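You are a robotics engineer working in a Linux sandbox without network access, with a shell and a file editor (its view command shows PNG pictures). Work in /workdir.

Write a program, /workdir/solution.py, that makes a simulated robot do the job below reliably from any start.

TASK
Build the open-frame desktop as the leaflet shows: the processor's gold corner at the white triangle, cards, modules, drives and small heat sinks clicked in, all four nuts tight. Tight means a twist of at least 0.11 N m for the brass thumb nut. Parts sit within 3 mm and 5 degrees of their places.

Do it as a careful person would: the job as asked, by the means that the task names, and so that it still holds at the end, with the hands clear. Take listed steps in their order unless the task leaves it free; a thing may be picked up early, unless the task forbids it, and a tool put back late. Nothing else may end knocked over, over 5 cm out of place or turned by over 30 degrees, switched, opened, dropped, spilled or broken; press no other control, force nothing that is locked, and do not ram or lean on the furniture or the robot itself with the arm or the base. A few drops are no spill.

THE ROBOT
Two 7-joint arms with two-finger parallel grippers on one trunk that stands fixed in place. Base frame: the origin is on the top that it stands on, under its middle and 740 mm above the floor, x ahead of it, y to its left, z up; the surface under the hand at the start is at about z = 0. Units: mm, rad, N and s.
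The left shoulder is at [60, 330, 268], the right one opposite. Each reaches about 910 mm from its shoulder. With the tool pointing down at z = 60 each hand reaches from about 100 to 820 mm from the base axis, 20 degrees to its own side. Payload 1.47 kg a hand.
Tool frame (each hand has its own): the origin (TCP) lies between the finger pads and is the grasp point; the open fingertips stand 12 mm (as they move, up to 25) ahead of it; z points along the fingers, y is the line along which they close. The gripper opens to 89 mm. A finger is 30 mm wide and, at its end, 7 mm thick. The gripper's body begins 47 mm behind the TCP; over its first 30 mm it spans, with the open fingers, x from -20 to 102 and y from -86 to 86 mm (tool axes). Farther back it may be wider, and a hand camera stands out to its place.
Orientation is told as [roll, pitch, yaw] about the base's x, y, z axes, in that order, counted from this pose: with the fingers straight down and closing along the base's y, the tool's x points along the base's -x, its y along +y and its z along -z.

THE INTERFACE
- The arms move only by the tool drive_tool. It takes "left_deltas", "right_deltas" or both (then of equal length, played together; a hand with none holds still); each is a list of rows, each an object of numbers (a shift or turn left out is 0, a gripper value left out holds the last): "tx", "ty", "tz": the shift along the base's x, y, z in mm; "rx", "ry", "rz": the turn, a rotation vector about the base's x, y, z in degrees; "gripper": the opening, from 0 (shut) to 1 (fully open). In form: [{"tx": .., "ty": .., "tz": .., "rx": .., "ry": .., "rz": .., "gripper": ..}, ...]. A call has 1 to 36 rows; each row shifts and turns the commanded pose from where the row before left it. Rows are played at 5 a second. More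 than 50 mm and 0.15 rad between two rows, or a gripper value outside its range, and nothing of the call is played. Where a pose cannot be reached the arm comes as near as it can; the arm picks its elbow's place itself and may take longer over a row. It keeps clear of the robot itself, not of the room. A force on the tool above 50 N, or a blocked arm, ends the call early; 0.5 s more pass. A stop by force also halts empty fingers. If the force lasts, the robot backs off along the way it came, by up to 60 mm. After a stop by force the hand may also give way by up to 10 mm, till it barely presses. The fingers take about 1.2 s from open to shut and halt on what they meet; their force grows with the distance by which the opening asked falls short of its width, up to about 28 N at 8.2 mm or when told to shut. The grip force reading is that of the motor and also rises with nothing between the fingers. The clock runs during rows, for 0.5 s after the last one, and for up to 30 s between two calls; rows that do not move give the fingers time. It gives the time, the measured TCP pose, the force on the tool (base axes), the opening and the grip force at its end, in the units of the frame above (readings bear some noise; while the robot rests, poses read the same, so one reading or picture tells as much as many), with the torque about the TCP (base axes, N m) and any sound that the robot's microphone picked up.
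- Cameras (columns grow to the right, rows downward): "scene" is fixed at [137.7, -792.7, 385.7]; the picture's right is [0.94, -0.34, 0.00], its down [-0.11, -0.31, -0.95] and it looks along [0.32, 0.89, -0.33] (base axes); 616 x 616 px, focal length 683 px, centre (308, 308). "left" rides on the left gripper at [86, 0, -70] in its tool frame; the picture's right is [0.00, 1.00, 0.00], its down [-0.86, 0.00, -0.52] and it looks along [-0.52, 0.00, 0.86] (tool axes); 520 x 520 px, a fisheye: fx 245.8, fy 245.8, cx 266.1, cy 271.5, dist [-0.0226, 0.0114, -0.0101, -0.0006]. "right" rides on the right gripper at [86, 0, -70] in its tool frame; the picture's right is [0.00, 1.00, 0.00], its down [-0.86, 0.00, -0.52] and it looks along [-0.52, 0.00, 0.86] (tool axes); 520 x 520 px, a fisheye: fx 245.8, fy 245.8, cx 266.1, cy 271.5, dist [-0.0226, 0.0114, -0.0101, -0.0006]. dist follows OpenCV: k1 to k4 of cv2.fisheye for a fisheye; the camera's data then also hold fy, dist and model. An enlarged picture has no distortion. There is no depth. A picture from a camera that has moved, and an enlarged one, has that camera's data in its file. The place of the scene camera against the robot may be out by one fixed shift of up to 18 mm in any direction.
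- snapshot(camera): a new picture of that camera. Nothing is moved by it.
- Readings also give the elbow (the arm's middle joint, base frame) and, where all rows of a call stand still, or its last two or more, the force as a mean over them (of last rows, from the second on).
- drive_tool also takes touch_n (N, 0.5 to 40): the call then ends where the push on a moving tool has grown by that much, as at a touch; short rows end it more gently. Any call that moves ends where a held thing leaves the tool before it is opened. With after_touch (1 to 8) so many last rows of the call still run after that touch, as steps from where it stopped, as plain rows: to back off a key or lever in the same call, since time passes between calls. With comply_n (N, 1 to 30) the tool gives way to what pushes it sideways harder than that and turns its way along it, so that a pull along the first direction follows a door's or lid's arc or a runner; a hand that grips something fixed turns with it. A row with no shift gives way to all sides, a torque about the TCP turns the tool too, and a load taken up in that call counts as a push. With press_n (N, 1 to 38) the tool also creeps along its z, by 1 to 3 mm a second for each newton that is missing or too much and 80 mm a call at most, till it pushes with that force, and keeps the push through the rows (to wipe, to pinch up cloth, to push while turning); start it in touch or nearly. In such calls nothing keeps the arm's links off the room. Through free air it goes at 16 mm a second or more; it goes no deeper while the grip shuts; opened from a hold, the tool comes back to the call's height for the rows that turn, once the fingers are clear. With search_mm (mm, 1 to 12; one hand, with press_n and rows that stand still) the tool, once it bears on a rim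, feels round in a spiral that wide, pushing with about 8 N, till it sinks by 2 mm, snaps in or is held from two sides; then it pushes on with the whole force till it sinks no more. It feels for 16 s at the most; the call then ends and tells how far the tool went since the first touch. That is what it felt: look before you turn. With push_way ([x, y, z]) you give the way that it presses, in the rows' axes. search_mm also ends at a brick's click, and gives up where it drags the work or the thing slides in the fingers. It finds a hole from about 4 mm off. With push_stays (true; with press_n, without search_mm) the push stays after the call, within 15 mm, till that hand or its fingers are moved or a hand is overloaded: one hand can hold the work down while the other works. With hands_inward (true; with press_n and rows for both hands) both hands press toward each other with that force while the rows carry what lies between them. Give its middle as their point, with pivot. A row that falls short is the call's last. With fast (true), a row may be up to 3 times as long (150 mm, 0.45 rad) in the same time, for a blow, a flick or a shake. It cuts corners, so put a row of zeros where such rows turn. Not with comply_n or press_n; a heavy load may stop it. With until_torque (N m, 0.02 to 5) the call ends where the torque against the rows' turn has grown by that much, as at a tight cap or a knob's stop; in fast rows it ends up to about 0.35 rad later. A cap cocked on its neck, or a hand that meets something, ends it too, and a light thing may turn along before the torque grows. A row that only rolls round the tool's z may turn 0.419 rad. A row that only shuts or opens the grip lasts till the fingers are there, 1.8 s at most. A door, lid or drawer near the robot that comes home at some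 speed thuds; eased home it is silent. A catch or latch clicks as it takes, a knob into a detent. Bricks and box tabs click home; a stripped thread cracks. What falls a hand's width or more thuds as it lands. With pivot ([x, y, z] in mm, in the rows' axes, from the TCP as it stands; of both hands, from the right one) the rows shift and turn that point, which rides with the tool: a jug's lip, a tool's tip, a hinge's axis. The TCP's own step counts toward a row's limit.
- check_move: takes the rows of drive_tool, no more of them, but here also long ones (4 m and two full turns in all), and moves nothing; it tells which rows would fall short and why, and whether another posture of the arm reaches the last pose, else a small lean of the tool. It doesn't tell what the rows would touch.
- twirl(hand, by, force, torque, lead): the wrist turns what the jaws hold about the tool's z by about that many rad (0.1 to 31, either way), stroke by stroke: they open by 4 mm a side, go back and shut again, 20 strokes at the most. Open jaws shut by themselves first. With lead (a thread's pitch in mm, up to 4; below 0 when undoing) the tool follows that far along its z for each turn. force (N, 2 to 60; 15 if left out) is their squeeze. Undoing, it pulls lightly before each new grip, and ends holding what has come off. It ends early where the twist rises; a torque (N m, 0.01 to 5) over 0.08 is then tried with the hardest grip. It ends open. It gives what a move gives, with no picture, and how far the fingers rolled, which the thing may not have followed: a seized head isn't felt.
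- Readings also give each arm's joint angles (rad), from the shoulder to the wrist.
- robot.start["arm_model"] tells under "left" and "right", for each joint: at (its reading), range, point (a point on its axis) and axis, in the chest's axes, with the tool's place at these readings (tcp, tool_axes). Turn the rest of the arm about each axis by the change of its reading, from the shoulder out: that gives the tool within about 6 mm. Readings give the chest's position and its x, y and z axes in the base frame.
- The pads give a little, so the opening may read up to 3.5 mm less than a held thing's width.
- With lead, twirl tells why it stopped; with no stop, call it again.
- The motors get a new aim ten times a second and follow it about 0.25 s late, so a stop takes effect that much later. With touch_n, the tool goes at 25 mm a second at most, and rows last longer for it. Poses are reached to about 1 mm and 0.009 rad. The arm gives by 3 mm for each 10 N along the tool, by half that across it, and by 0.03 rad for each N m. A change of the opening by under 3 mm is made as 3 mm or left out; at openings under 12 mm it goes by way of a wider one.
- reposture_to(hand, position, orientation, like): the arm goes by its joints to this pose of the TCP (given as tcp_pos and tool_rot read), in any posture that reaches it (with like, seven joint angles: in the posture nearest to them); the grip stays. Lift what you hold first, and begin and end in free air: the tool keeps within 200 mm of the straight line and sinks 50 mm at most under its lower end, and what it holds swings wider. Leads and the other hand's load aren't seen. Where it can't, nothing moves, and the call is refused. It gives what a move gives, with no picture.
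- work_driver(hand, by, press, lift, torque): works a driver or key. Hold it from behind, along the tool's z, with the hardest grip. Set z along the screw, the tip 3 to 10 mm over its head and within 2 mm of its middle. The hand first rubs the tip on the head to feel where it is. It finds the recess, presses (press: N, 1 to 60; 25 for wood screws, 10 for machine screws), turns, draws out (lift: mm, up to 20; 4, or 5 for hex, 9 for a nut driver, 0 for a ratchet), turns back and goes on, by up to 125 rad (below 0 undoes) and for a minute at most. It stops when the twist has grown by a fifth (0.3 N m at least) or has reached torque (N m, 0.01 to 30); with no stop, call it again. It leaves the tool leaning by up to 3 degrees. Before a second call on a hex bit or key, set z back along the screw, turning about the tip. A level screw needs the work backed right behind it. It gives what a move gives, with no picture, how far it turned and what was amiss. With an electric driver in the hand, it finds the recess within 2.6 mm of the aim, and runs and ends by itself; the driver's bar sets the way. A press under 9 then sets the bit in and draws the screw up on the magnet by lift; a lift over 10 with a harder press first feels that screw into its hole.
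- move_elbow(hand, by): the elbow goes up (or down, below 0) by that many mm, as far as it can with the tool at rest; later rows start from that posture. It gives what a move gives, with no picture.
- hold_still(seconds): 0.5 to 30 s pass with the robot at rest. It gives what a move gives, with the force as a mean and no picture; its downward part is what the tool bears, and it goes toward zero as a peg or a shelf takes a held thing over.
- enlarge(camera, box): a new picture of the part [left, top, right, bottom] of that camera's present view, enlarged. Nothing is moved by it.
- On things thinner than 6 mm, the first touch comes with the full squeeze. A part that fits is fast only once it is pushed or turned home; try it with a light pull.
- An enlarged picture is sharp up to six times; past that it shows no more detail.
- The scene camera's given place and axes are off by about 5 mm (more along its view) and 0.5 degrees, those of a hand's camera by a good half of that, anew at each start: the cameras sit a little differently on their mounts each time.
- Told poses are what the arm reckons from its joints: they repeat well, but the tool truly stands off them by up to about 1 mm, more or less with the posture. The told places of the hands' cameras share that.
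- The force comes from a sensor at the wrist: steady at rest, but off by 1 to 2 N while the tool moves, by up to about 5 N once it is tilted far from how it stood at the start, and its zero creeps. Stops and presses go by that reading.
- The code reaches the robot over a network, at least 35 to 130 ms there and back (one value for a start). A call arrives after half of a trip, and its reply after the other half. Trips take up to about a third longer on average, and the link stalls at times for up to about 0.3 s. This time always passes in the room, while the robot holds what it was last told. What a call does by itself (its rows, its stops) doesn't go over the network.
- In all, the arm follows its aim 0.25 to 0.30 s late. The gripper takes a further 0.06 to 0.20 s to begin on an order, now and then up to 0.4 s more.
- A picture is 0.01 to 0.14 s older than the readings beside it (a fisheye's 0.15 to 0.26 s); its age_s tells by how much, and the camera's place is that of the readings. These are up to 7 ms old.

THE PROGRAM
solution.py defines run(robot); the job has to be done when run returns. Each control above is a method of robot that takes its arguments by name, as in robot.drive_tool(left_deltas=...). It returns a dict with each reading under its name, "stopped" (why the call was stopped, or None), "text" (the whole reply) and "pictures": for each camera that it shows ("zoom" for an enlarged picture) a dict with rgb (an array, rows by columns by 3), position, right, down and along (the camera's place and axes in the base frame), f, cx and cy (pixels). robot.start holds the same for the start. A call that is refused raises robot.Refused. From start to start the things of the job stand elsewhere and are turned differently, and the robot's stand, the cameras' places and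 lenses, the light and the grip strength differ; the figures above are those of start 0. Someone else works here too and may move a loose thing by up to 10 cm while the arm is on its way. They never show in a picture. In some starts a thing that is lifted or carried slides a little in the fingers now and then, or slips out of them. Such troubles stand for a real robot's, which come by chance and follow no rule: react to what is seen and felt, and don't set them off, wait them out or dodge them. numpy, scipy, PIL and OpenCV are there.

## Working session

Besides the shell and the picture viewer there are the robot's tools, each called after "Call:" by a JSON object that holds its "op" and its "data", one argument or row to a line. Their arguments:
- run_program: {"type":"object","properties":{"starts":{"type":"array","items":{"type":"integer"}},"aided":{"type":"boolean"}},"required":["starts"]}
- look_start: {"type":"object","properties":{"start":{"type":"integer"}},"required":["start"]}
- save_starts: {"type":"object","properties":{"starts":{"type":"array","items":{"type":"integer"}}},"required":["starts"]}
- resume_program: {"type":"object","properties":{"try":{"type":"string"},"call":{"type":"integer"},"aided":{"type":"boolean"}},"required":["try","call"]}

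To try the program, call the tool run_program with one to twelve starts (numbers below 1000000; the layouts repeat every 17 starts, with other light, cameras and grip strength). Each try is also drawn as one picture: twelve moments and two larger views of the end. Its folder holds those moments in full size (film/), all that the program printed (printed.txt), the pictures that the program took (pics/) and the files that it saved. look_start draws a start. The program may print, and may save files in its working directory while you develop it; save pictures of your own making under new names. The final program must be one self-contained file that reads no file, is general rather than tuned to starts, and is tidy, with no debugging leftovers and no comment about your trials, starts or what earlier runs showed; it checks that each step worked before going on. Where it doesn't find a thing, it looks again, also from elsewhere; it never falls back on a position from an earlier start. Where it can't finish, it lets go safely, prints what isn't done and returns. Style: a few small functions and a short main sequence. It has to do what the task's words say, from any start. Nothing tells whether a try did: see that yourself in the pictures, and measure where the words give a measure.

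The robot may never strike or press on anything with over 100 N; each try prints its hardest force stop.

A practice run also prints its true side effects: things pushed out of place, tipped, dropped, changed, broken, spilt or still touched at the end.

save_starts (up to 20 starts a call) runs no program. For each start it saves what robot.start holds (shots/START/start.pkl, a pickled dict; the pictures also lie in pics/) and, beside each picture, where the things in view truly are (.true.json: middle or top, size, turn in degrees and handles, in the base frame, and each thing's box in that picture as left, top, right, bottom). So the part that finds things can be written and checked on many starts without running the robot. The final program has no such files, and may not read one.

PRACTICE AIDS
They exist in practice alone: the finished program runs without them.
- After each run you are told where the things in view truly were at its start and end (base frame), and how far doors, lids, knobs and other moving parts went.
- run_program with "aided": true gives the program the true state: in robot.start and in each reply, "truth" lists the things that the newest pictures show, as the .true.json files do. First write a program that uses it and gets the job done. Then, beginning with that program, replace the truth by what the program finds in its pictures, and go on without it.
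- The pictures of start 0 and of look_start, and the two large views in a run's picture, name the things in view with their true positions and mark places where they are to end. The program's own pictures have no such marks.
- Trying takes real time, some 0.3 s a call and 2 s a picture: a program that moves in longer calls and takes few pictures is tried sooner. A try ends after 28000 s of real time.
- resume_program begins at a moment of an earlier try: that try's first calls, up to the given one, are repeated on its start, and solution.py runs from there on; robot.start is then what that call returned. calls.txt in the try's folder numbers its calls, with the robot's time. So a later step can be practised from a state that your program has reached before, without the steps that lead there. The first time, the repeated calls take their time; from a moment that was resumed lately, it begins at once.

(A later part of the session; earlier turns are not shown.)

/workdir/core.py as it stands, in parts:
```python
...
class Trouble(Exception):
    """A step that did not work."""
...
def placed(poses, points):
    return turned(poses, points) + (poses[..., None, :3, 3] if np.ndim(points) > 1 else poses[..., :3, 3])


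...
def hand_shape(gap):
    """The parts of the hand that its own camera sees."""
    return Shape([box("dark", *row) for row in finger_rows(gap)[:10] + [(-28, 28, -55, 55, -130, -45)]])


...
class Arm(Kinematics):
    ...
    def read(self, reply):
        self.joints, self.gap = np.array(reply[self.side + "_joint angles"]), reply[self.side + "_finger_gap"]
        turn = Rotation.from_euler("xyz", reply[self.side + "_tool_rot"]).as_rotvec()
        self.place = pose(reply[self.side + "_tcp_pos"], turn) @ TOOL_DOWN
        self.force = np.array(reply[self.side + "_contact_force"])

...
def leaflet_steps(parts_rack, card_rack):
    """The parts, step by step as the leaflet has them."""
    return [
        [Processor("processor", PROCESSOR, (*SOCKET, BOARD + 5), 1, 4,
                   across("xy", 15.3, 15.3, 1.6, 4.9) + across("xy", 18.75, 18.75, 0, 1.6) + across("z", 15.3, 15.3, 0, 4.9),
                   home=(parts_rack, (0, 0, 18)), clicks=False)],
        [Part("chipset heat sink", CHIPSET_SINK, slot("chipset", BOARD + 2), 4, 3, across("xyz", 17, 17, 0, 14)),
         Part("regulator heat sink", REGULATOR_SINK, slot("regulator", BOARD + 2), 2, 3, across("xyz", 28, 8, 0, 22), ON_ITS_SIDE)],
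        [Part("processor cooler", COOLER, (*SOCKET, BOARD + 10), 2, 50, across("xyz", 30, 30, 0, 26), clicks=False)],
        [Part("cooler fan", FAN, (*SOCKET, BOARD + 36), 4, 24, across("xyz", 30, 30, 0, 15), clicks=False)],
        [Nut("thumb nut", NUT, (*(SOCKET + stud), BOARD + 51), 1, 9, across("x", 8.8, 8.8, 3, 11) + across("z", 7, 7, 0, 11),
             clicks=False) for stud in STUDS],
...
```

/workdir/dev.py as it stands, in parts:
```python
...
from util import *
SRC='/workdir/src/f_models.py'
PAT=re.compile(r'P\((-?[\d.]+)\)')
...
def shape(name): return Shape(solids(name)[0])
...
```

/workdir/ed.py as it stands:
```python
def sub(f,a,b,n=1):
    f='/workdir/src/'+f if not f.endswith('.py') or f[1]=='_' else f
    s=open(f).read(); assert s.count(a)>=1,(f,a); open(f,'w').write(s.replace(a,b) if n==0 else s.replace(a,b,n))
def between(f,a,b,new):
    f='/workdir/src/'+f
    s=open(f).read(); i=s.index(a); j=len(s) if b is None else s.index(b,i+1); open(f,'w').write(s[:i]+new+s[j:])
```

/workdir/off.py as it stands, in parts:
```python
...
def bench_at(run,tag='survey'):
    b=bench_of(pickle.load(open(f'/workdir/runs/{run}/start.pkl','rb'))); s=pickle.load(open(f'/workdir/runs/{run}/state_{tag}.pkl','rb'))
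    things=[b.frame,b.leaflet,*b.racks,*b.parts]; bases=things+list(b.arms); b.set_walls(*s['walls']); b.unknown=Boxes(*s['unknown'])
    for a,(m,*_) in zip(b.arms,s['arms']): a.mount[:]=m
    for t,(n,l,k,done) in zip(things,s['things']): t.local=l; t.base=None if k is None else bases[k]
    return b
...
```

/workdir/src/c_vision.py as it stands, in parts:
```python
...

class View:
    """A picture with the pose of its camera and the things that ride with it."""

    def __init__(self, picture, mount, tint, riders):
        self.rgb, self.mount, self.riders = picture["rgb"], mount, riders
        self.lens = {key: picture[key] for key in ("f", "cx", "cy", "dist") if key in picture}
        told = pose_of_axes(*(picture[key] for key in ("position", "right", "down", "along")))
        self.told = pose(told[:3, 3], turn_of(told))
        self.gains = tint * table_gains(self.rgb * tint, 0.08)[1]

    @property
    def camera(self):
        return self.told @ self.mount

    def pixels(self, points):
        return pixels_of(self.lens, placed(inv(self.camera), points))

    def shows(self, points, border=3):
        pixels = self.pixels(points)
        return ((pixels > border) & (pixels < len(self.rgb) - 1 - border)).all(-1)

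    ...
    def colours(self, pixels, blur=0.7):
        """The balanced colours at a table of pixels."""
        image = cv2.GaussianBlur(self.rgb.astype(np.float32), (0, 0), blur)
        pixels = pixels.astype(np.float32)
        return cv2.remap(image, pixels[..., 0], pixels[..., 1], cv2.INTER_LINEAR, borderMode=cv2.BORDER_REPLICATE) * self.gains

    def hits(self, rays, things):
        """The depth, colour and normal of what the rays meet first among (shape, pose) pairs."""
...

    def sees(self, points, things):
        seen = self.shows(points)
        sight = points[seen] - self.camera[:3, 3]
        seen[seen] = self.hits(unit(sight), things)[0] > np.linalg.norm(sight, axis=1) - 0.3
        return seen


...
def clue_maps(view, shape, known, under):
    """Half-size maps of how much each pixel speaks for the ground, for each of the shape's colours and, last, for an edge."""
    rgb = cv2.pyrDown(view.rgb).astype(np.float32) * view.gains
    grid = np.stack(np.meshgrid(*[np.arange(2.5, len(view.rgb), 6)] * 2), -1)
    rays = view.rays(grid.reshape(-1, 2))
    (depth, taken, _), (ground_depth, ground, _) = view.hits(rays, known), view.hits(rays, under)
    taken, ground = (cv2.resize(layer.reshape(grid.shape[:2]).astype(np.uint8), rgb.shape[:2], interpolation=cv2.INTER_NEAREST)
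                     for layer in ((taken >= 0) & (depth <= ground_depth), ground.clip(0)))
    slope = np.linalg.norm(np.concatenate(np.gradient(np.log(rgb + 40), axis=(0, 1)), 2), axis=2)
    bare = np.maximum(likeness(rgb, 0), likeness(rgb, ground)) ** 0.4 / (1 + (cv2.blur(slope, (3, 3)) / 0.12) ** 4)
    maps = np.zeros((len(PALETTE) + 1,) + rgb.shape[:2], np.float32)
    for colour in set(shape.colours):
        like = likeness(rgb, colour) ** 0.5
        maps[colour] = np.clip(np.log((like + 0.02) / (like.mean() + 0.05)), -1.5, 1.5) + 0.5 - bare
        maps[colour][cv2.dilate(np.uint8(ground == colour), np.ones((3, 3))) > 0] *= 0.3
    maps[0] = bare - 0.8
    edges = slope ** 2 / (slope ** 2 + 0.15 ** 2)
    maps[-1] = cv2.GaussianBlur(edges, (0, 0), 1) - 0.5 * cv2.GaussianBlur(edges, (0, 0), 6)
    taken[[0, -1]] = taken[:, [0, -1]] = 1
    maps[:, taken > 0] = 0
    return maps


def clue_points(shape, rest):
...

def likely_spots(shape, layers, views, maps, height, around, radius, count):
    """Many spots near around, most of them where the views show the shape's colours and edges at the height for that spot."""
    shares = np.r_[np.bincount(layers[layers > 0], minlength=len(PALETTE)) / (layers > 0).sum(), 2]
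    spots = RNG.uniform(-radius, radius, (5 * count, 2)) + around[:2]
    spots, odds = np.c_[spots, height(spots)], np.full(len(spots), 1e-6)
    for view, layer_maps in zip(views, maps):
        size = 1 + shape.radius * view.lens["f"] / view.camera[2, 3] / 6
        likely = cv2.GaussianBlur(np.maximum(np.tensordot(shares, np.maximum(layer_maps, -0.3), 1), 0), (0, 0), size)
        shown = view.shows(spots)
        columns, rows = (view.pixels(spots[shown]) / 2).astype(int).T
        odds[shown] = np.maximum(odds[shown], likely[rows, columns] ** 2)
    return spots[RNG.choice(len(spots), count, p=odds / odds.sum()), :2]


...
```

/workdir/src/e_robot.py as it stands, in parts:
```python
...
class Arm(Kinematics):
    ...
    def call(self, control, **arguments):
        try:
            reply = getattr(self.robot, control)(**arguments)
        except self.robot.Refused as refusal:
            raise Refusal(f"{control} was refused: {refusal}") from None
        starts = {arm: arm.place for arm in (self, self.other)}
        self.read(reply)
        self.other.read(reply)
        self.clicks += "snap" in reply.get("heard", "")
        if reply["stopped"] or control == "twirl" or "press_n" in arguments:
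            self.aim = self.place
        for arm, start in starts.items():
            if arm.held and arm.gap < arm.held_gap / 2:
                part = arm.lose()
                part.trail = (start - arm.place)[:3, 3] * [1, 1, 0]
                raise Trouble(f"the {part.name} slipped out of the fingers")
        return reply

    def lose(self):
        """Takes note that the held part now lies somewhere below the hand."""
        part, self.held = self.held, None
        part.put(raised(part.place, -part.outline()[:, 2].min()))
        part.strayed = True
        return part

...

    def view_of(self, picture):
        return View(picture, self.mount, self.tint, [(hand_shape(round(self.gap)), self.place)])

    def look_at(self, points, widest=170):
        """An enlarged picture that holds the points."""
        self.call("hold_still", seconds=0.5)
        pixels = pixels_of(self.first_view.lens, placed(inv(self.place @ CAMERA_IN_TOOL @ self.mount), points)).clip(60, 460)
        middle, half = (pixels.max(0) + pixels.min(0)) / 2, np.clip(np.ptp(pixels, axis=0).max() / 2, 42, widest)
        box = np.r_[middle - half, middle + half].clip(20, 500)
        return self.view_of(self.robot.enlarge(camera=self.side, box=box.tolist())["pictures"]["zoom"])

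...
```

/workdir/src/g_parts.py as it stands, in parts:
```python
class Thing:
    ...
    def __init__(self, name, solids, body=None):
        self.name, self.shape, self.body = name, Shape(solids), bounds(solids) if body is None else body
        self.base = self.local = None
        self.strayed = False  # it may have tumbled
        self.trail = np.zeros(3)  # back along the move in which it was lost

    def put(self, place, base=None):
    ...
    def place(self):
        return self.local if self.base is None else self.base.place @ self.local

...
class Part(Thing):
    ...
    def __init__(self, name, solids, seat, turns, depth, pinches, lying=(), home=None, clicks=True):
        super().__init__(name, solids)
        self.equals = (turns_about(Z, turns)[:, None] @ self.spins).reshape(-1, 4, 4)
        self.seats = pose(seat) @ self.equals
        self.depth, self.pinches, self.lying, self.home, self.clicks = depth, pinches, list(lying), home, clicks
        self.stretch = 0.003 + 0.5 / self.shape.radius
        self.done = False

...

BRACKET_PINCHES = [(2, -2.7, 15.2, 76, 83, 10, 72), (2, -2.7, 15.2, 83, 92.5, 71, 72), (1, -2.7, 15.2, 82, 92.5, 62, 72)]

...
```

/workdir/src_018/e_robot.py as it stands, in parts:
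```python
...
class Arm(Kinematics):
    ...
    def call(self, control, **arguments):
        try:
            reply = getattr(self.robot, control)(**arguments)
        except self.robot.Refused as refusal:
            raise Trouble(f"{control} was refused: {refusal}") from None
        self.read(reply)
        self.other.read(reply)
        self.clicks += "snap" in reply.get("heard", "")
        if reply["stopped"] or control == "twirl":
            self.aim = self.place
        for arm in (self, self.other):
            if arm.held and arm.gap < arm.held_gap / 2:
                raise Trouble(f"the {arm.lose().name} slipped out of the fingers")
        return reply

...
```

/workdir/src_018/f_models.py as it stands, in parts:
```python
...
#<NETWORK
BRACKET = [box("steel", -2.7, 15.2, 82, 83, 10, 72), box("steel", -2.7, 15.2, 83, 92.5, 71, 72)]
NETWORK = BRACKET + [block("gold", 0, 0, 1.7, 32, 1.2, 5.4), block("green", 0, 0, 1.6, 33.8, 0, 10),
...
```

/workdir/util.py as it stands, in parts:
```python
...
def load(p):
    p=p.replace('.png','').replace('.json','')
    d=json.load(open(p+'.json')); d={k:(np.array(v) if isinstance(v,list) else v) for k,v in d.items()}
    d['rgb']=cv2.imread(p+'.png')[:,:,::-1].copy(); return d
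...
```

```bash
cd /workdir; for r in runs/018* runs/019*; do python3 lg.py $(basename $r) 0 -v 2>/dev/null | grep -E "^(search|choose)|fit take|touch_n: 5|gripper: 0.0\}" | head -5 | cut -c1-150 | sed -E 's/processor //; s/\{touch_n: 5\}//; s/ \([0-9.]+s\)//' | tr '\n' '|' | sed -E 's/ +/ /g; s/[0-9]+ t[0-9]+ drive//g' | cut -c1-420; echo; done
```

```text
search r22 q0.53 at [446.3,-186.5,19.7] up [0.01,0.01,1.0] err [1.3,1.5,-0.3]|choose left [(30.6,[0.0,0.0,27.0],[0.0,0.0,-1.0],1.5)]| fit take #102 q0.52 d [-1.53,-1.69,0.05] [0.6,0.0,0.1] f1478 err [-0.3,-0.2,-0.3]|  l 12x{tx: 0.21,tz: -45.0} -> [444.0,-188.0,45.0] F [-0.3,0.2,0.4] g 38.5 |  l 1x{gripper: 0.0} {} -> [443.9,-188.0,44.8] F [0.1,0.0,0.6] g 30.8 |

search r22 q0.50 at [448.4,-175.4,17.9] up [0.01,0.01,1.0] err [-0.6,-0.4,-2.1]|choose right [(30.6,[0.0,0.0,27.0],[0.0,0.0,-1.0],1.4)]| fit take #101 q0.56 d [-0.41,-0.87,0.02] [0.6,0.8,0.0] f1480 err [-1.0,-1.2,-2.1]|  r 12x{tx: -0.07,tz: -45.0} -> [448.3,-176.4,42.6] F [-0.6,0.1,0.3] g 38.4 |  r 1x{gripper: 0.0} {} -> [449.2,-176.0,44.5] F [-0.6,-0.4,4.3] g 30.9 |

search r22 q0.59 at [445.9,-80.3,18.9] up [0.02,0.01,1.0] err [-1.1,0.7,-1.1]|choose right [(30.6,[0.0,0.0,27.0],[0.0,0.0,-1.0],1.5)]| fit take #102 q0.43 d [-0.13,-1.5,0.06] [1.0,0.1,0.1] f1482 err [-1.2,-0.8,-1.1]|  r 12x{tx: 0.28,tz: -45.0} -> [445.1,-81.5,43.0] F [0.5,0.6,0.3] g 38.8 |  r 1x{gripper: 0.0} {} -> [445.6,-81.0,44.2] F [1.2,0.9,2.7] g 30.8 |

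search r22 q0.51 at [425.4,-242.8,19.0] up [0.0,0.0,1.0] err [-0.6,0.2,-1.0]|choose right [(30.6,[0.0,0.0,27.0],[0.0,0.0,-1.0],1.5)]| fit take #103 q0.55 d [-0.69,0.29,0.02] [0.2,0.2,-0.1] f1471 err [-1.3,0.4,-1.0]|  r 12x{tx: -0.13,ty: 0.33,tz: -45.0} -> [425.1,-243.1,43.9] F [0.1,-0.4,0.3] g 38.0 |  r 1x{gripper: 0.0} {} -> [425.1,-243.2,44.4] F [0.4,-0.2,1.2] g 31.3 |

search r22 q0.46 at [436.3,-163.1,19.0] up [-0.01,0.01,1.0] err [-0.7,-0.1,-1.0]|choose right [(30.6,[0.0,0.0,27.0],[0.0,0.0,-1.0],1.5)]| fit take #113 q0.51 d [-0.32,0.44,0.01] [-0.1,0.0,-0.1] f1473 err [-1.1,0.3,-1.0]|  r 12x{tx: 0.26,ty: 0.18,tz: -45.0} -> [435.4,-162.7,43.6] F [-0.1,-0.2,0.3] g 38.6 |  r 1x{gripper: 0.0} {} -> [435.4,-162.5,44.2] F [-0.3,-0.2,1.4] g 30.8 |

search r22 q0.38 at [450.7,-178.8,18.5] up [-0.01,0.0,1.0] err [-0.3,-0.8,-1.5]|choose right [(30.6,[0.0,0.0,27.0],[0.0,0.0,-1.0],1.5)]| fit take #98 q0.53 d [-0.4,0.75,0.0] [-0.1,0.2,-0.2] f1480 err [-0.7,-0.1,-1.5]|  r 12x{ty: 0.22,tz: -45.0} -> [450.1,-178.0,43.1] F [-0.6,-0.1,-0.4] g 39.1 |  r 1x{gripper: 0.0} {} -> [450.5,-178.0,43.9] F [-0.8,-0.6,2.4] g 31.3 |


search r22 q0.45 at [447.6,-237.9,19.1] up [0.0,0.0,1.0] err [-0.4,0.1,-0.9]|choose right [(30.6,[0.0,0.0,27.0],[0.0,0.0,-1.0],1.5)]| fit take #100 q0.52 d [-0.84,-0.86,0.03] [0.1,-0.1,0.0] f1480 err [-1.3,-0.7,-0.8]|  r 12x{tx: 0.09,ty: -0.06,tz: -45.0} -> [446.6,-238.8,43.5] F [-0.1,0.5,0.2] g 38.1 |  r 1x{gripper: 0.0} {} -> [446.8,-238.7,44.4] F [0.2,0.9,2.3] g 30.7 |


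search r22 q0.46 at [448.6,-164.8,19.4] up [0.0,0.0,1.0] err [0.6,-0.8,-0.6]|choose left [(30.6,[0.0,0.0,27.0],[0.0,0.0,-1.0],1.4)]| fit take #101 q0.56 d [-0.57,1.14,0.02] [0.1,0.0,0.1] f1482 err [0.0,0.3,-0.5]|  l 12x{tx: 0.2,ty: -0.1,tz: -45.0} -> [447.9,-163.9,44.5] F [0.0,0.1,-0.1] g 38.9 |  l 1x{gripper: 0.0} {} -> [447.9,-163.8,44.6] F [-0.3,0.3,0.1] g 30.7 |

search r22 q0.39 at [364.8,-183.9,19.2] up [0.0,0.0,1.0] err [-0.2,1.1,-0.8]|choose right [(30.6,[0.0,0.0,27.0],[0.0,0.0,-1.0],1.4)]| fit take #101 q0.54 d [-0.08,0.32,-0.01] [0.0,0.1,-0.1] f1480 err [-0.3,1.4,-0.8]|  r 12x{ty: 0.12,tz: -45.0} -> [364.7,-183.7,43.5] F [0.6,0.3,0.0] g 38.8 |  r 1x{gripper: 0.0} {} -> [365.1,-183.6,44.6] F [0.9,-0.2,2.2] g 31.3 |

search r22 q0.53 at [504.6,-57.0,19.6] up [0.0,0.0,1.0] err [-0.4,0.0,-0.4]|choose left [(30.6,[0.0,0.0,27.0],[0.0,0.0,-1.0],1.4)]| fit take #101 q0.53 d [-0.86,-1.21,0.02] [0.0,0.0,0.1] f1482 err [-1.2,-1.2,-0.4]|  l 12x{ty: 0.05,tz: -45.0} -> [504.0,-58.2,43.4] F [-0.3,-0.3,-0.3] g 38.9 |  l 1x{gripper: 0.0} {} -> [504.1,-58.3,44.6] F [0.1,-0.8,1.7] g 30.8 |

search r22 q0.51 at [430.1,-144.8,19.8] up [0.0,0.0,1.0] err [0.1,0.2,-0.2]|choose right [(30.6,[0.0,0.0,27.0],[0.0,0.0,-1.0],1.5)]| fit take #102 q0.51 d [-0.19,-0.17,0.01] [0.1,0.0,0.0] f1478 err [-0.1,0.0,-0.2]|  r 12x{tx: 0.2,tz: -45.0} -> [429.5,-145.2,45.0] F [-0.3,-0.2,0.5] g 38.4 |  r 1x{gripper: 0.0} {} -> [430.3,-144.8,46.8] F [-0.4,-0.1,1.5] g 0.0 {'stopped': ' the held thing left the tool; the commanded p

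search r22 q0.43 at [461.4,-116.7,19.1] up [0.0,0.0,1.0] err [-0.6,-0.7,-0.9]|choose left [(30.6,[0.0,0.0,27.0],[0.0,0.0,-1.0],1.4)]| fit take #114 q0.53 d [1.88,1.53,-0.05] [0.0,0.1,0.0] f1480 err [1.3,0.8,-1.0]|  l 12x{tx: 0.13,ty: 0.08,tz: -45.0} -> [462.7,-115.7,43.4] F [-0.5,0.4,-0.2] g 38.9 |  l 1x{gripper: 0.0} {} -> [463.8,-115.6,44.2] F [0.0,-0.3,1.7] g 30.7 |

search r22 q0.51 at [443.9,-159.9,18.2] up [0.0,0.01,1.0] err [-1.1,0.1,-1.8]|choose left [(30.6,[0.0,0.0,27.0],[0.0,0.0,-1.0],1.5)]| fit take #103 q0.58 d [0.8,-0.02,-0.03] [0.2,0.0,0.2] f1478 err [-0.3,0.1,-1.8]|  l 12x{tx: 0.35,tz: -45.0} -> [444.8,-159.9,42.4] F [0.1,-0.2,0.0] g 38.9 |  l 1x{gripper: 0.0} {} -> [445.2,-160.5,44.5] F [0.1,0.6,3.2] g 31.3 |
```

```bash
cd /workdir; python3 - <<'E'
import glob,re,pickle,numpy as np
from off import *
for f in sorted(glob.glob('runs/01[489]*/dev.txt')):
    run=f.split('/')[1]; o=[]
    try: st=pickle.load(open(f'runs/{run}/state_survey.pkl','rb'))
    except Exception: continue
    if run<'018': continue
    b=bench_at(run)
    for t in open(f).read().split('=====')[1:]:
        k=int(t.split()[0]); p=b.parts[k]; t=t.split('INJECT')[0].split('slipped')[0].split('gripper: 0.0}')[0]
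        S=re.findall(r'search .*? r(\d+) q(\S+) at (\[.*?\])',t)
        if not S or p.local is None: continue
        d=np.linalg.norm(np.array(eval(S[-1][2]))-p.middle)
        if d>6 or len(S)>1 or float(S[0][1])<.3: o.append('%d:%s %s d%.0f'%(k,p.name[:7],[(s[0],s[1]) for s in S][:4],d))
    print(run,*o)
E
ls runs/019_start43 | grep -v "^st" | head; ls runs/018_start44 | grep -v "^st"
```

```text
018_start34
018_start36 11:power m [('22', '0.21'), ('150', '0.38'), ('22', '0.37')] d1 12:flash m [('22', '0.29')] d1
018_start39
018_start44 13:coin ce [('22', '0.04'), ('150', '0.55'), ('22', '0.48'), ('22', '0.54')] d55 16:orange  [('22', '0.08'), ('150', '0.15'), ('22', '0.13'), ('600', '0.50')] d248 17:teal di [('22', '0.03'), ('150', '0.11'), ('22', '0.12'), ('600', '0.58')] d309 18:purple  [('22', '0.01'), ('150', '0.12'), ('22', '0.11'), ('600', '0.46')] d217
018_start46
018_start47
019_start37 16:orange  [('22', '0.26')] d2 17:teal di [('22', '0.26')] d1 18:purple  [('22', '0.29')] d2
019_start40 11:power m [('22', '0.27')] d0 15:graphic [('22', '0.17'), ('150', '0.47'), ('22', '0.49')] d149
019_start41 1:chipset [('22', '0.68'), ('22', '0.70'), ('22', '0.67'), ('22', '0.69')] d1
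019_start42 14:network [('22', '0.44'), ('22', '0.51'), ('22', '0.42')] d2
019_start43 9:memory  [('22', '0.27')] d34 10:memory  [('22', '0.03'), ('150', '0.60'), ('22', '0.73')] d98 15:graphic [('22', '0.38')] d47 14:network [('22', '0.19'), ('150', '0.15'), ('22', '0.18'), ('600', '0.22')] d207
019_start45 16:orange  [('22', '0.01'), ('150', '0.47'), ('22', '0.57')] d153 17:teal di [('22', '0.29'), ('22', '0.11'), ('150', '0.10'), ('22', '0.10')] d227 18:purple  [('22', '0.03'), ('150', '0.22'), ('22', '0.62')] d232
019_start50 3:process [('22', '0.04'), ('150', '0.12'), ('22', '0.07'), ('600', '0.65')] d231
calls.txt
dev.txt
film
film.png
ov
pics
printed.txt
solution.py
views.pkl
calls.txt
dev.txt
film
film.png
ov
pics
printed.txt
solution.py
views.pkl
```

```bash
cd /workdir; grep -nE "stopped|heard" runs/019_start43/dev.txt | grep -v "as much as was asked" | grep -v TEXT | grep -v twirl | cut -c1-170 | head -40; ls runs/019_start43/film; python3 lg.py 019_start43 5 7 8 9 10 | cut -c1-900
```

```text
81:  105 t220 drive r 1x{gripper: 0.0} {} -> [430.3, -144.8, 46.8] F [-0.4, -0.1, 1.5] g 0.0 {'stopped': ' the held thing left the tool; the commanded pose is no'}
203:  235 t439 drive l 1x{tx: -0.86, ty: 0.56, tz: -4.0} {} -> [240.7, 114.5, 60.1] F [-7.8, 7.8, 32.3] g 0.0 {'heard': 'snap'}
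292:  331 t659 drive r 1x{tx: -0.81, ty: -0.7, tz: -1.32} {} -> [409.3, 133.9, 49.7] F [-5.4, -7.3, 23.6] g 56.1 {'heard': 'snap'}
394:  435 t841 drive r 2x{gripper: 0.36} {} -> [364.6, -91.0, 119.4] F [-0.5, -0.1, 0.4] g 31.6 {'heard': 'thud'}
587:  649 t1513 drive l 24x{tx: -0.1, ty: -0.4, tz: -0.3, rx: -3.06, ry: -6.23, rz: -162.65} {} -> [376.7, 157.8, 105.1] F [1.9, 0.0, -1.1] g 26.7 {'stopped': ' the arm w
590:  651 t1576 drive l 11x{ty: -0.2, tz: -0.3, rx: -1.62, ry: -1.51, rz: -68.95} {} -> [375.5, 157.0, 103.5] F [1.5, 0.3, -1.2] g 26.7 {'stopped': ' the arm was blocked 
816:  902 t2237 repos r  {hand: right} -> [360.2, 91.7, 149.2] F [10.9, 0.4, 11.3] g 0.0 {'stopped': ' the held thing left the tool; the commanded pose is no', 'stopped (
851:  945 t2354 drive l 5x{} {press_n: 10, push_way: [0, 0, -1], search_mm: 2.5} -> [336.6, 96.5, 105.8] F [2.7, 0.7, -0.8] g 17.7 {'stopped': ' it sank and bears again, 
862:  951 t2414 drive l 24x{tx: -0.4, tz: -0.3, rx: -2.54, ry: 2.63, rz: -162.97} {} -> [336.6, 96.2, 103.3] F [2.8, 0.8, -1.8] g 27.6 {'stopped': ' the arm was blocked (
1034:  1135 t3010 drive l 1x{gripper: 0.0} {} -> [238.8, -321.1, 39.4] F [2.6, 0.7, -1.7] g 0.0 {'stopped': ' the held thing left the tool; the commanded pose is no'}
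1220:  1329 t3597 drive r 1x{tx: -0.77, ty: -0.89, tz: -1.64} {} -> [367.2, 51.8, 61.6] F [-4.0, -8.3, 23.7] g 6.8 {'heard': 'snap'}
1262:  1378 t3671 drive l 1x{tx: -0.97, ty: 0.68, tz: -4.0} {} -> [352.4, 176.6, 63.9] F [-1.5, 2.7, 16.9] g 6.8 {'heard': 'snap'}
1313:  1432 t3769 drive l 5x{} {press_n: 10, push_way: [0, 0, -1], search_mm: 2.5} -> [253.5, 44.0, 65.4] F [2.9, 2.2, -2.0] g 52.1 {'stopped': ' it sank and bears again,
1326:  1440 t3781 drive l 1x{tx: -0.52, ty: 0.68, tz: -1.28} {} -> [253.6, 43.8, 59.5] F [0.9, 5.4, 16.8] g 52.1 {'heard': 'snap'}
1362:  1477 t3836 drive l 5x{} {press_n: 10, push_way: [0, 0, -1], search_mm: 2.5} -> [240.5, 175.3, 77.6] F [2.1, 1.9, -1.9] g 6.8 {'stopped': ' it sank and bears again,
1545:  1682 t4330 drive l 1x{tx: -1.0, ty: 0.37, tz: -4.0} {} -> [355.0, 230.8, 109.6] F [-11.6, 3.9, 32.7] g 0.0 {'heard': 'snap'}
1781:  1986 t5079 drive r 1x{tx: -0.52, ty: -0.87, tz: -4.0} {} -> [321.1, -24.7, 119.7] F [-5.4, -4.4, 22.9] g 12.1 {'heard': 'snap'}
1815:  2021 t5126 drive r 1x{tx: -0.23, ty: -0.28, tz: -3.75} {} -> [365.3, -20.0, 119.0] F [-4.6, -7.9, 16.1] g 11.5 {'heard': 'snap'}
1904:  2116 t5310 drive r 1x{tx: -0.79, ty: -0.47, tz: -1.0} {} -> [410.2, -15.4, 117.6] F [-6.2, -8.1, 25.9] g 11.5 {'heard': 'snap'}
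00_0s.png
01_81s.png
02_225s.png
03_366s.png
04_719s.png
05_1117s.png
06_1759s.png
07_2475s.png
08_3399s.png
09_3977s.png
10_4684s.png
11_5316s.png
## 019_start43
5 thumb n @415 S22q.89 R[17.6] T.43:0.4 h.49:0.3 **carry** <thud> {slipped out} S295q.74 S22q.36 L[17.6,17.6] T.27:8.0 {is no longer where it was} S130q.54 S22q.37 L[17.6,17.6] T.19:0.7 {fingers missed} S130q.53 S22q.33 L[11.0,17.6] T.25:1.6 {fingers missed} S130q.51 S22q.34 L[17.6,17.6] T.16:0.7 {fingers missed} S130q.51 S22q.41 R[17.6,17.6] T.21:2.6 {fingers missed} S130q.50 S22q.38 L[11.0,17.6] T.40:4.0 {fingers missed} {RESULT False}
7 thumb n @654 S22q.90 L[17.6] T.63:0.9 **lift** {slipped out} S130q.60 S22q.66 R[11.0,17.6] T.57:0.3 h.49:0.6 h.54:1.1 T.66:0.6 {fingers missed} h.51:2.8 h.50:0.5 T.42:1.4 {fingers missed} S130q.69 S22q.71 R[11.0,17.6] T.60:1.4 h.51:0.4 h.53:0.2 T.73:1.8 {fingers missed} S130q.57 S22q.63 R[11.0,17.6] T.51:0.2 h.64:3.8 h.70:0.3 T.60:5.5 {fingers missed} S130q.57 S22q.66 L[11.0,17.6] T.57:0.7 h.30:0.5 h.55:2.5 T.61:1.4 h.49:0.8 h.44:0.9 f.33:2.1 h.47:0.3 f.31:0.5 z11.7 {slipped out} !902 t2237 retool; the commanded pose is now the measured one'} S131q.75 S22q.84 L[17.6] T.62:0.4 h.61:0.9 h.56:0.5 f.18:2.9 h.59:0.3 f.21:1.2 z11.9 z7.9 ~ z3.0 !951 t2414 dr 2.45, -1.51, 2.06, -3.07] E [304.0, 479.0, 185.0] ST GAVEUP {RESULT False}
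8 thumb n @955 S22q.87 R[17.6,17.6,17.6] T.44:0.4 h.61:0.6 **carry** {slipped out} S317q.59 S22q.63 L[11.0,17.6] T.54:1.1 h.59:4.5 h.45:0.8 T.70:4.7 {fingers missed} h.56:0.4 h.57:1.8 T.92:2.5 {fingers missed} S130q.57 S22q.65 L[11.0,17.6] T.59:0.2 h.52:4.3 h.52:0.7 T.63:5.1 {fingers missed} S130q.60 S22q.57 L[17.6,17.6] T.59:1.1 !1135 t3010 dld thing left the tool; the commanded pose is no'} {fingers missed} S130q.58 S22q.65 L[11.0,17.6] T.56:0.7 h.51:4.9 h.45:0.8 T.79:1.7 h.55:0.7 h.52:1.3 f.20:2.8 h.49:0.2 f.27:6.6 z12.0 z1.7 ST
9 memory  @1214 S22q.27e17 L[6.6] T.37:2.0 h.33:0.6 h.30:0.7 f.32:8.5 h.31:2.9 f.31:0.1 z6.1 z-2.9 z-3.3 PF PF {is not home} S130q.35e1 S22q.29e0 R[6.6] T.41:0.7 h.38:0.4 h.36:0.6 f.38:1.6 h.32:0.3 f.35:0.3 z6.8 z1.1 <snap> z-2.4
10 memory @1332 S22q.03e85 S150q.60e2 S22q.73e1 L[6.6] T.82:0.9 h.60:0.7 h.46:0.3 f.45:1.2 h.44:0.1 f.26:0.2 z5.8 z-0.7 <snap> z-1.7
```

View /workdir/runs/019_start43/film.png

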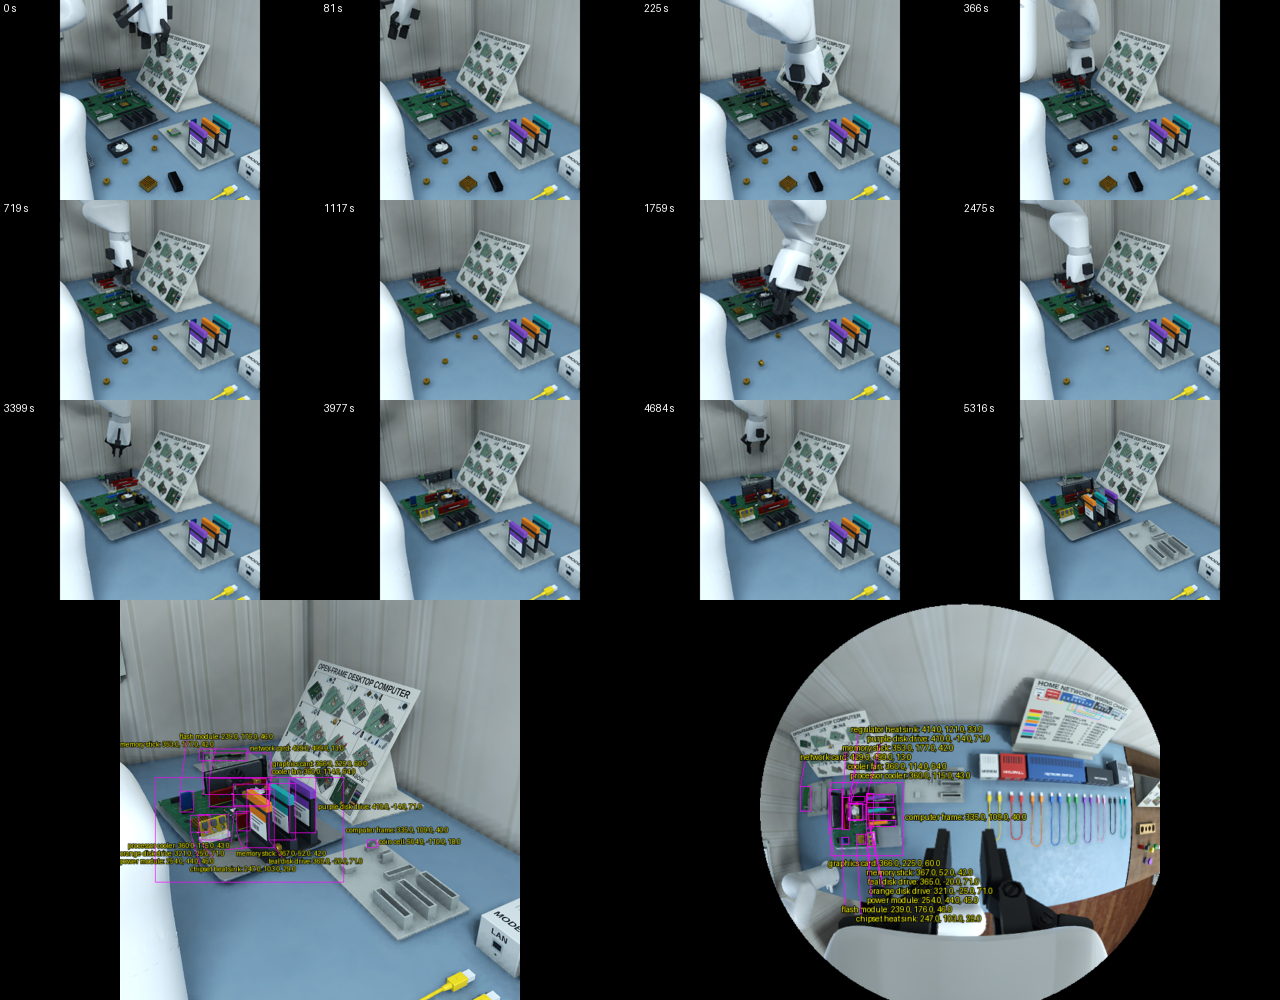

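```bash
cd /workdir; python3 lg.py 019_start45 7 -v | sed -n 12,42p | cut -c1-170; python3 lg.py 019_start37 7 -v | tail -n +14 | head -16 | cut -c1-200
```

```text
  556 t1462 drive r 3x{tz: 38.0} {} -> [291.2,-18.7,91.2] F [0.0,0.6,0.1] g 18.0 
  fit check_hold #558 q0.57 d [0.31,-0.38,0.75] [-0.1,1.4,0.0] f1218 err 
choose thumb nut right [(19.0,[0.0,0.0,31.0],[-0.02,-0.01,-1.0],0.0)] (0.2s)
INJECT hover [304.2,169.5,151.3]
  560 t1468 drive r 2x{gripper: 0.36} {} -> [304.1,169.5,151.3] F [0.0,0.3,0.2] g 31.7 
  561 t1470 drive r 1x{gripper: 0} {} -> [304.1,169.6,151.3] F [0.1,0.3,0.2] g 0.0 
offer TROUBLE the thumb nut slipped out of the fingers
SAY thumb nut: the thumb nut slipped out of the fingers
STATE s573 call 573 real 2834
  truth []
search thumb nut r130 q0.63 at [212.5,194.8,36.0] up [-0.36,0.91,-0.2] err  (24.9s)
STATE s582 call 582 real 2881
  truth []
search thumb nut r22 q0.31 at [216.9,183.9,40.6] up [0.02,0.88,0.47] err  (65.0s)
choose thumb nut left [(17.6,[0.0,16.0,30.0],[0.0,0.0,-1.0],4.8)] (2.0s)
  583 t1547 drive l 1x{gripper: 0.29} {} -> [263.5,189.9,210.4] F [-0.3,1.0,0.3] g 25.7 
  fit take #586 q0.21 d [-0.37,-0.95,-0.25] [-0.1,0.0,-1.1] f1482 err 
  587 t1554 drive l 2x{tx: -2.64,ty: 16.71,tz: -9.54,rx: -0.14,rz: -1.13} {} -> [218.1,129.3,86.6] F [-0.1,1.3,-1.8] g 25.7 
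  588 t1556 drive l 12x{tx: -1.93,ty: 39.59,tz: -21.3} {touch_n: 5} -> [216.9,168.7,65.6] F [-0.4,1.1,-1.8] g 25.7 
  589 t1558 drive l 1x{gripper: 0.0} {} -> [216.9,168.7,65.6] F [-0.4,1.1,-1.8] g 0.0 
  590 t1559 drive l 1x{gripper: 0.29} {} -> [216.9,168.7,65.6] F [-0.4,1.2,-1.9] g 25.9 
  591 t1561 drive l 4x{tx: 3.12,ty: -57.45,tz: 30.36,rx: -0.04,ry: 0.24,rz: 0.16} {} -> [219.3,111.7,96.1] F [-0.2,1.4,-1.8] g 25.9 
take TROUBLE the fingers missed the thumb nut
SAY thumb nut: the fingers missed the thumb nut
STATE s600 call 600 real 2990
  truth []
search thumb nut r130 q0.59 at [208.1,183.7,38.3] up [0.99,0.15,-0.06] err  (65.4s)
STATE s610 call 610 real 3083
  truth []
search thumb nut r22 q0.39 at [205.3,183.1,36.0] up [0.02,1.0,0.01] err  (62.5s)
choose thumb nut right [(11.0,[0.0,29.0,6.0],[0.0,-1.0,0.0],1.8),(17.6,[0.0,-16.0,30.0],[0.0,0.0,-1.0],7.5)] (37.9s)
choose thumb nut left [(18.9,[0.0,-1.0,31.0],[-0.01,0.02,-1.0],0.0)] (0.5s)
  fit check_hold #825 q0.24 d [0.26,0.41,0.48] [0.0,1.0,-0.1] f1148 err 
  fit check_frame #827 q0.03 d [0.1,0.81,-0.21] [0.0,0.0,0.1] f914 err 
  828 t2115 drive l 7x{tx: -0.06,ty: 1.16,tz: -31.73,rx: -0.83,ry: 0.55,rz: 0.06} {touch_n: 4} -> [380.9,64.6,120.4] F [0.4,0.5,-0.1] g 17.9 
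  fit check_hold #830 q0.21 d [-0.09,0.08,-0.54] [-0.1,-0.2,0.0] f1150 err 
  fit check_frame #832 q0.04 d [0.09,0.23,0.11] [0.0,0.0,0.1] f810 err 
  833 t2120 drive l 4x{tx: 0.11,ty: 0.26,tz: -5.42,rx: 0.21,ry: -0.04,rz: 0.08} {touch_n: 4} -> [380.9,64.6,114.6] F [0.2,0.3,-0.6] g 17.9 
HEIGHT feel [-0.1,0.0,12.0]
  834 t2122 drive l 9x{tz: -20.04} {touch_n: 4} -> [380.7,64.7,104.8] F [0.5,0.4,0.6] g 17.9 {'stopped': ' touch'}
HEIGHT feel [-0.2,-0.2,2.2]
  835 t2123 drive l 1x{tz: -2.0} {} -> [380.9,64.6,104.6] F [-0.6,1.2,4.1] g 17.9 
  836 t2124 drive l 1x{tx: -0.25,ty: 0.15,tz: -1.4} {} -> [381.3,64.5,104.6] F [-1.1,1.6,6.3] g 17.9 
  837 t2124 drive l 1x{tx: 0.85,ty: -0.35,tz: 3.2,rx: 0.03,ry: 0.05} {} -> [381.2,64.5,104.9] F [0.5,0.2,0.8] g 17.9 
HEIGHT set_ [0.0,0.3,2.3]
  838 t2145 twirl l  {hand: left,by: 16,lead: 0.7,torque: 0.16} -> [381.4,65.9,104.0] F [0.7,0.7,0.7] g 0.0 {'stopped': 'the grip shut on nothing','fingers rolled': 4.363,'strokes': 2} J [0.6
     TEXT fingers rolled: 4.363 | strokes: 2 | stopped: the grip shut on nothing
```

```bash
cd /workdir; cp -r src src_019; cat > e1.py <<'E'
from ed import *
# ---- vision
sub('c_vision.py','''    def __init__(self, picture, mount, tint, riders):
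        self.rgb, self.mount, self.riders = picture["rgb"], mount, riders
''','''    def __init__(self, picture, mount, tint, riders, station):
        self.rgb, self.mount, self.riders = picture["rgb"], mount, riders
        self.station = station  # how to take it again
''')
sub('c_vision.py','''class View:
    """A picture with the pose of its camera and the things that ride with it."""
''','''class View:
    """A picture with the pose of its camera and the things that ride with it."""
    novelty = 1.0  # a half-size map of where a thing that is looked for may have come to
''')
sub('c_vision.py','''    def sees(self, points, things):''','''    def grid(self, step):
        return np.stack(np.meshgrid(*[np.arange((step - 1) / 2, len(self.rgb), step)] * 2), -1)

    def layers(self, things):
        """Coarse half-size maps of the depth and the colour of the things."""
        grid, size = self.grid(6), (len(self.rgb) // 2,) * 2
        return [cv2.resize(layer.reshape(grid.shape[:2]), size, interpolation=cv2.INTER_NEAREST)
                for layer in self.hits(self.rays(grid.reshape(-1, 2)), things)[:2]]

    def covered(self, things):
        """A half-size map of where the things show."""
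        return cv2.dilate(np.float32(self.layers(things)[1] >= 0), np.ones((5, 5)))

    def changes_since(self, old):
        """A half-size map of how surely each pixel differs from an older view that was taken from the same place."""
        grid, eye = self.grid(2), self.camera[:3, 3]
        rays = self.rays(grid.reshape(-1, 2))
        before = old.pixels(eye - rays * eye[2] / rays[:, 2:]).reshape(grid.shape)
        now, was = (np.log(view.colours(pixels, 1) + 30).astype(np.float32) for view, pixels in ((self, grid), (old, before)))
        flow = cv2.calcOpticalFlowFarneback(*(100 * image.mean(2) for image in (now, was)), None, 0.5, 3, 41, 3, 5, 1.2, 0)
        shifted = cv2.remap(was, np.float32(grid / 2 - 0.25 + flow), None, cv2.INTER_LINEAR, borderMode=cv2.BORDER_REPLICATE)
        excess = np.min([np.linalg.norm(now - np.clip(now, cv2.erode(image, None), cv2.dilate(image, None)), axis=2)
                         for image in (was, shifted)], 0)
        return cv2.dilate(excess ** 4 / (excess ** 4 + 0.1 ** 4), None)

    def sees(self, points, things):''')
between('c_vision.py','    grid = np.stack(np.meshgrid(*[np.arange(2.5','    slope = np.linalg.norm(np.concatenate','''    (depth, taken), (ground_depth, ground) = view.layers(known), view.layers(under)
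    taken, ground = (taken >= 0) & (depth <= ground_depth), ground.clip(0)
''')
sub('c_vision.py','''    maps[0] = bare - 0.8
    edges = slope ** 2 / (slope ** 2 + 0.15 ** 2)
    maps[-1] = cv2.GaussianBlur(edges, (0, 0), 1) - 0.5 * cv2.GaussianBlur(edges, (0, 0), 6)
    taken[[0, -1]] = taken[:, [0, -1]] = 1
    maps[:, taken > 0] = 0
''','''    edges = slope ** 2 / (slope ** 2 + 0.15 ** 2)
    maps[-1] = cv2.GaussianBlur(edges, (0, 0), 1) - 0.5 * cv2.GaussianBlur(edges, (0, 0), 6)
    maps = np.minimum(maps, maps * view.novelty)
    maps[0] = np.maximum(bare, 1 - view.novelty) - 0.8
    taken[[0, -1]] = taken[:, [0, -1]] = True
    maps[:, taken] = 0
''')
sub('c_vision.py','''def likely_spots(''','''def freshness(shape, places, views):
    """For each place, how much of the shape's edges would lie where the views that show it best have changed."""
    shares = np.full((len(views) + 1,) + places.shape[:-2], 0.15)
    points = placed(places, shape.edges[0][::1 + len(shape.edges[0]) // 80])
    for k, view in enumerate(views):
        columns, rows = np.moveaxis(np.clip(view.pixels(points) / 2, 0, len(view.novelty) - 1).astype(int), -1, 0)
        shares[k] = (view.novelty[rows, columns] * view.shows(points)).mean(-1)
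    return np.sort(shares, 0)[-2:].mean(0)


def likely_spots(''')
sub('e_robot.py','''    def view_of(self, picture):
        return View(picture, self.mount, self.tint, [(hand_shape(round(self.gap)), self.place)])
''','''    def view_of(self, picture, points=None):
        return View(picture, self.mount, self.tint, [(hand_shape(round(self.gap)), self.place)], (self, self.joints, points))
''')
sub('e_robot.py','["pictures"]["zoom"])','["pictures"]["zoom"], points)')
sub('e_robot.py','''        starts = {arm: arm.place for arm in (self, self.other)}
''','')
sub('e_robot.py','''        for arm, start in starts.items():
            if arm.held and arm.gap < arm.held_gap / 2:
                part = arm.lose()
                part.trail = (start - arm.place)[:3, 3] * [1, 1, 0]
                raise Trouble(f"the {part.name} slipped out of the fingers")
''','''        for arm in (self, self.other):
            if arm.held and arm.gap < arm.held_gap / 2:
                raise Trouble(f"the {arm.lose().name} slipped out of the fingers")
''')
sub('g_parts.py','''        self.trail = np.zeros(3)  # back along the move in which it was lost
''','')
sub('f_models.py','83, 92.5, 71, 72)]','83, 92.5, 71.5, 72)]')
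sub('g_parts.py',"(2, -2.7, 15.2, 83, 92.5, 71, 72), (1, -2.7, 15.2, 82, 92.5, 62, 72)]","(1, -2.7, 15.2, 82, 83, 62, 72)]")
E
python3 e1.py; python3 - <<'E'
import json,glob,cv2
f=sorted(glob.glob('/workdir/runs/019_start43/pics/*zoom*.png'))[10]; print(f,cv2.imread(f).shape, len(glob.glob('/workdir/runs/019_start43/pics/*.png')))
E
```

```text
/workdir/runs/019_start43/pics/052_zoom.png (520, 520, 3) 462
```

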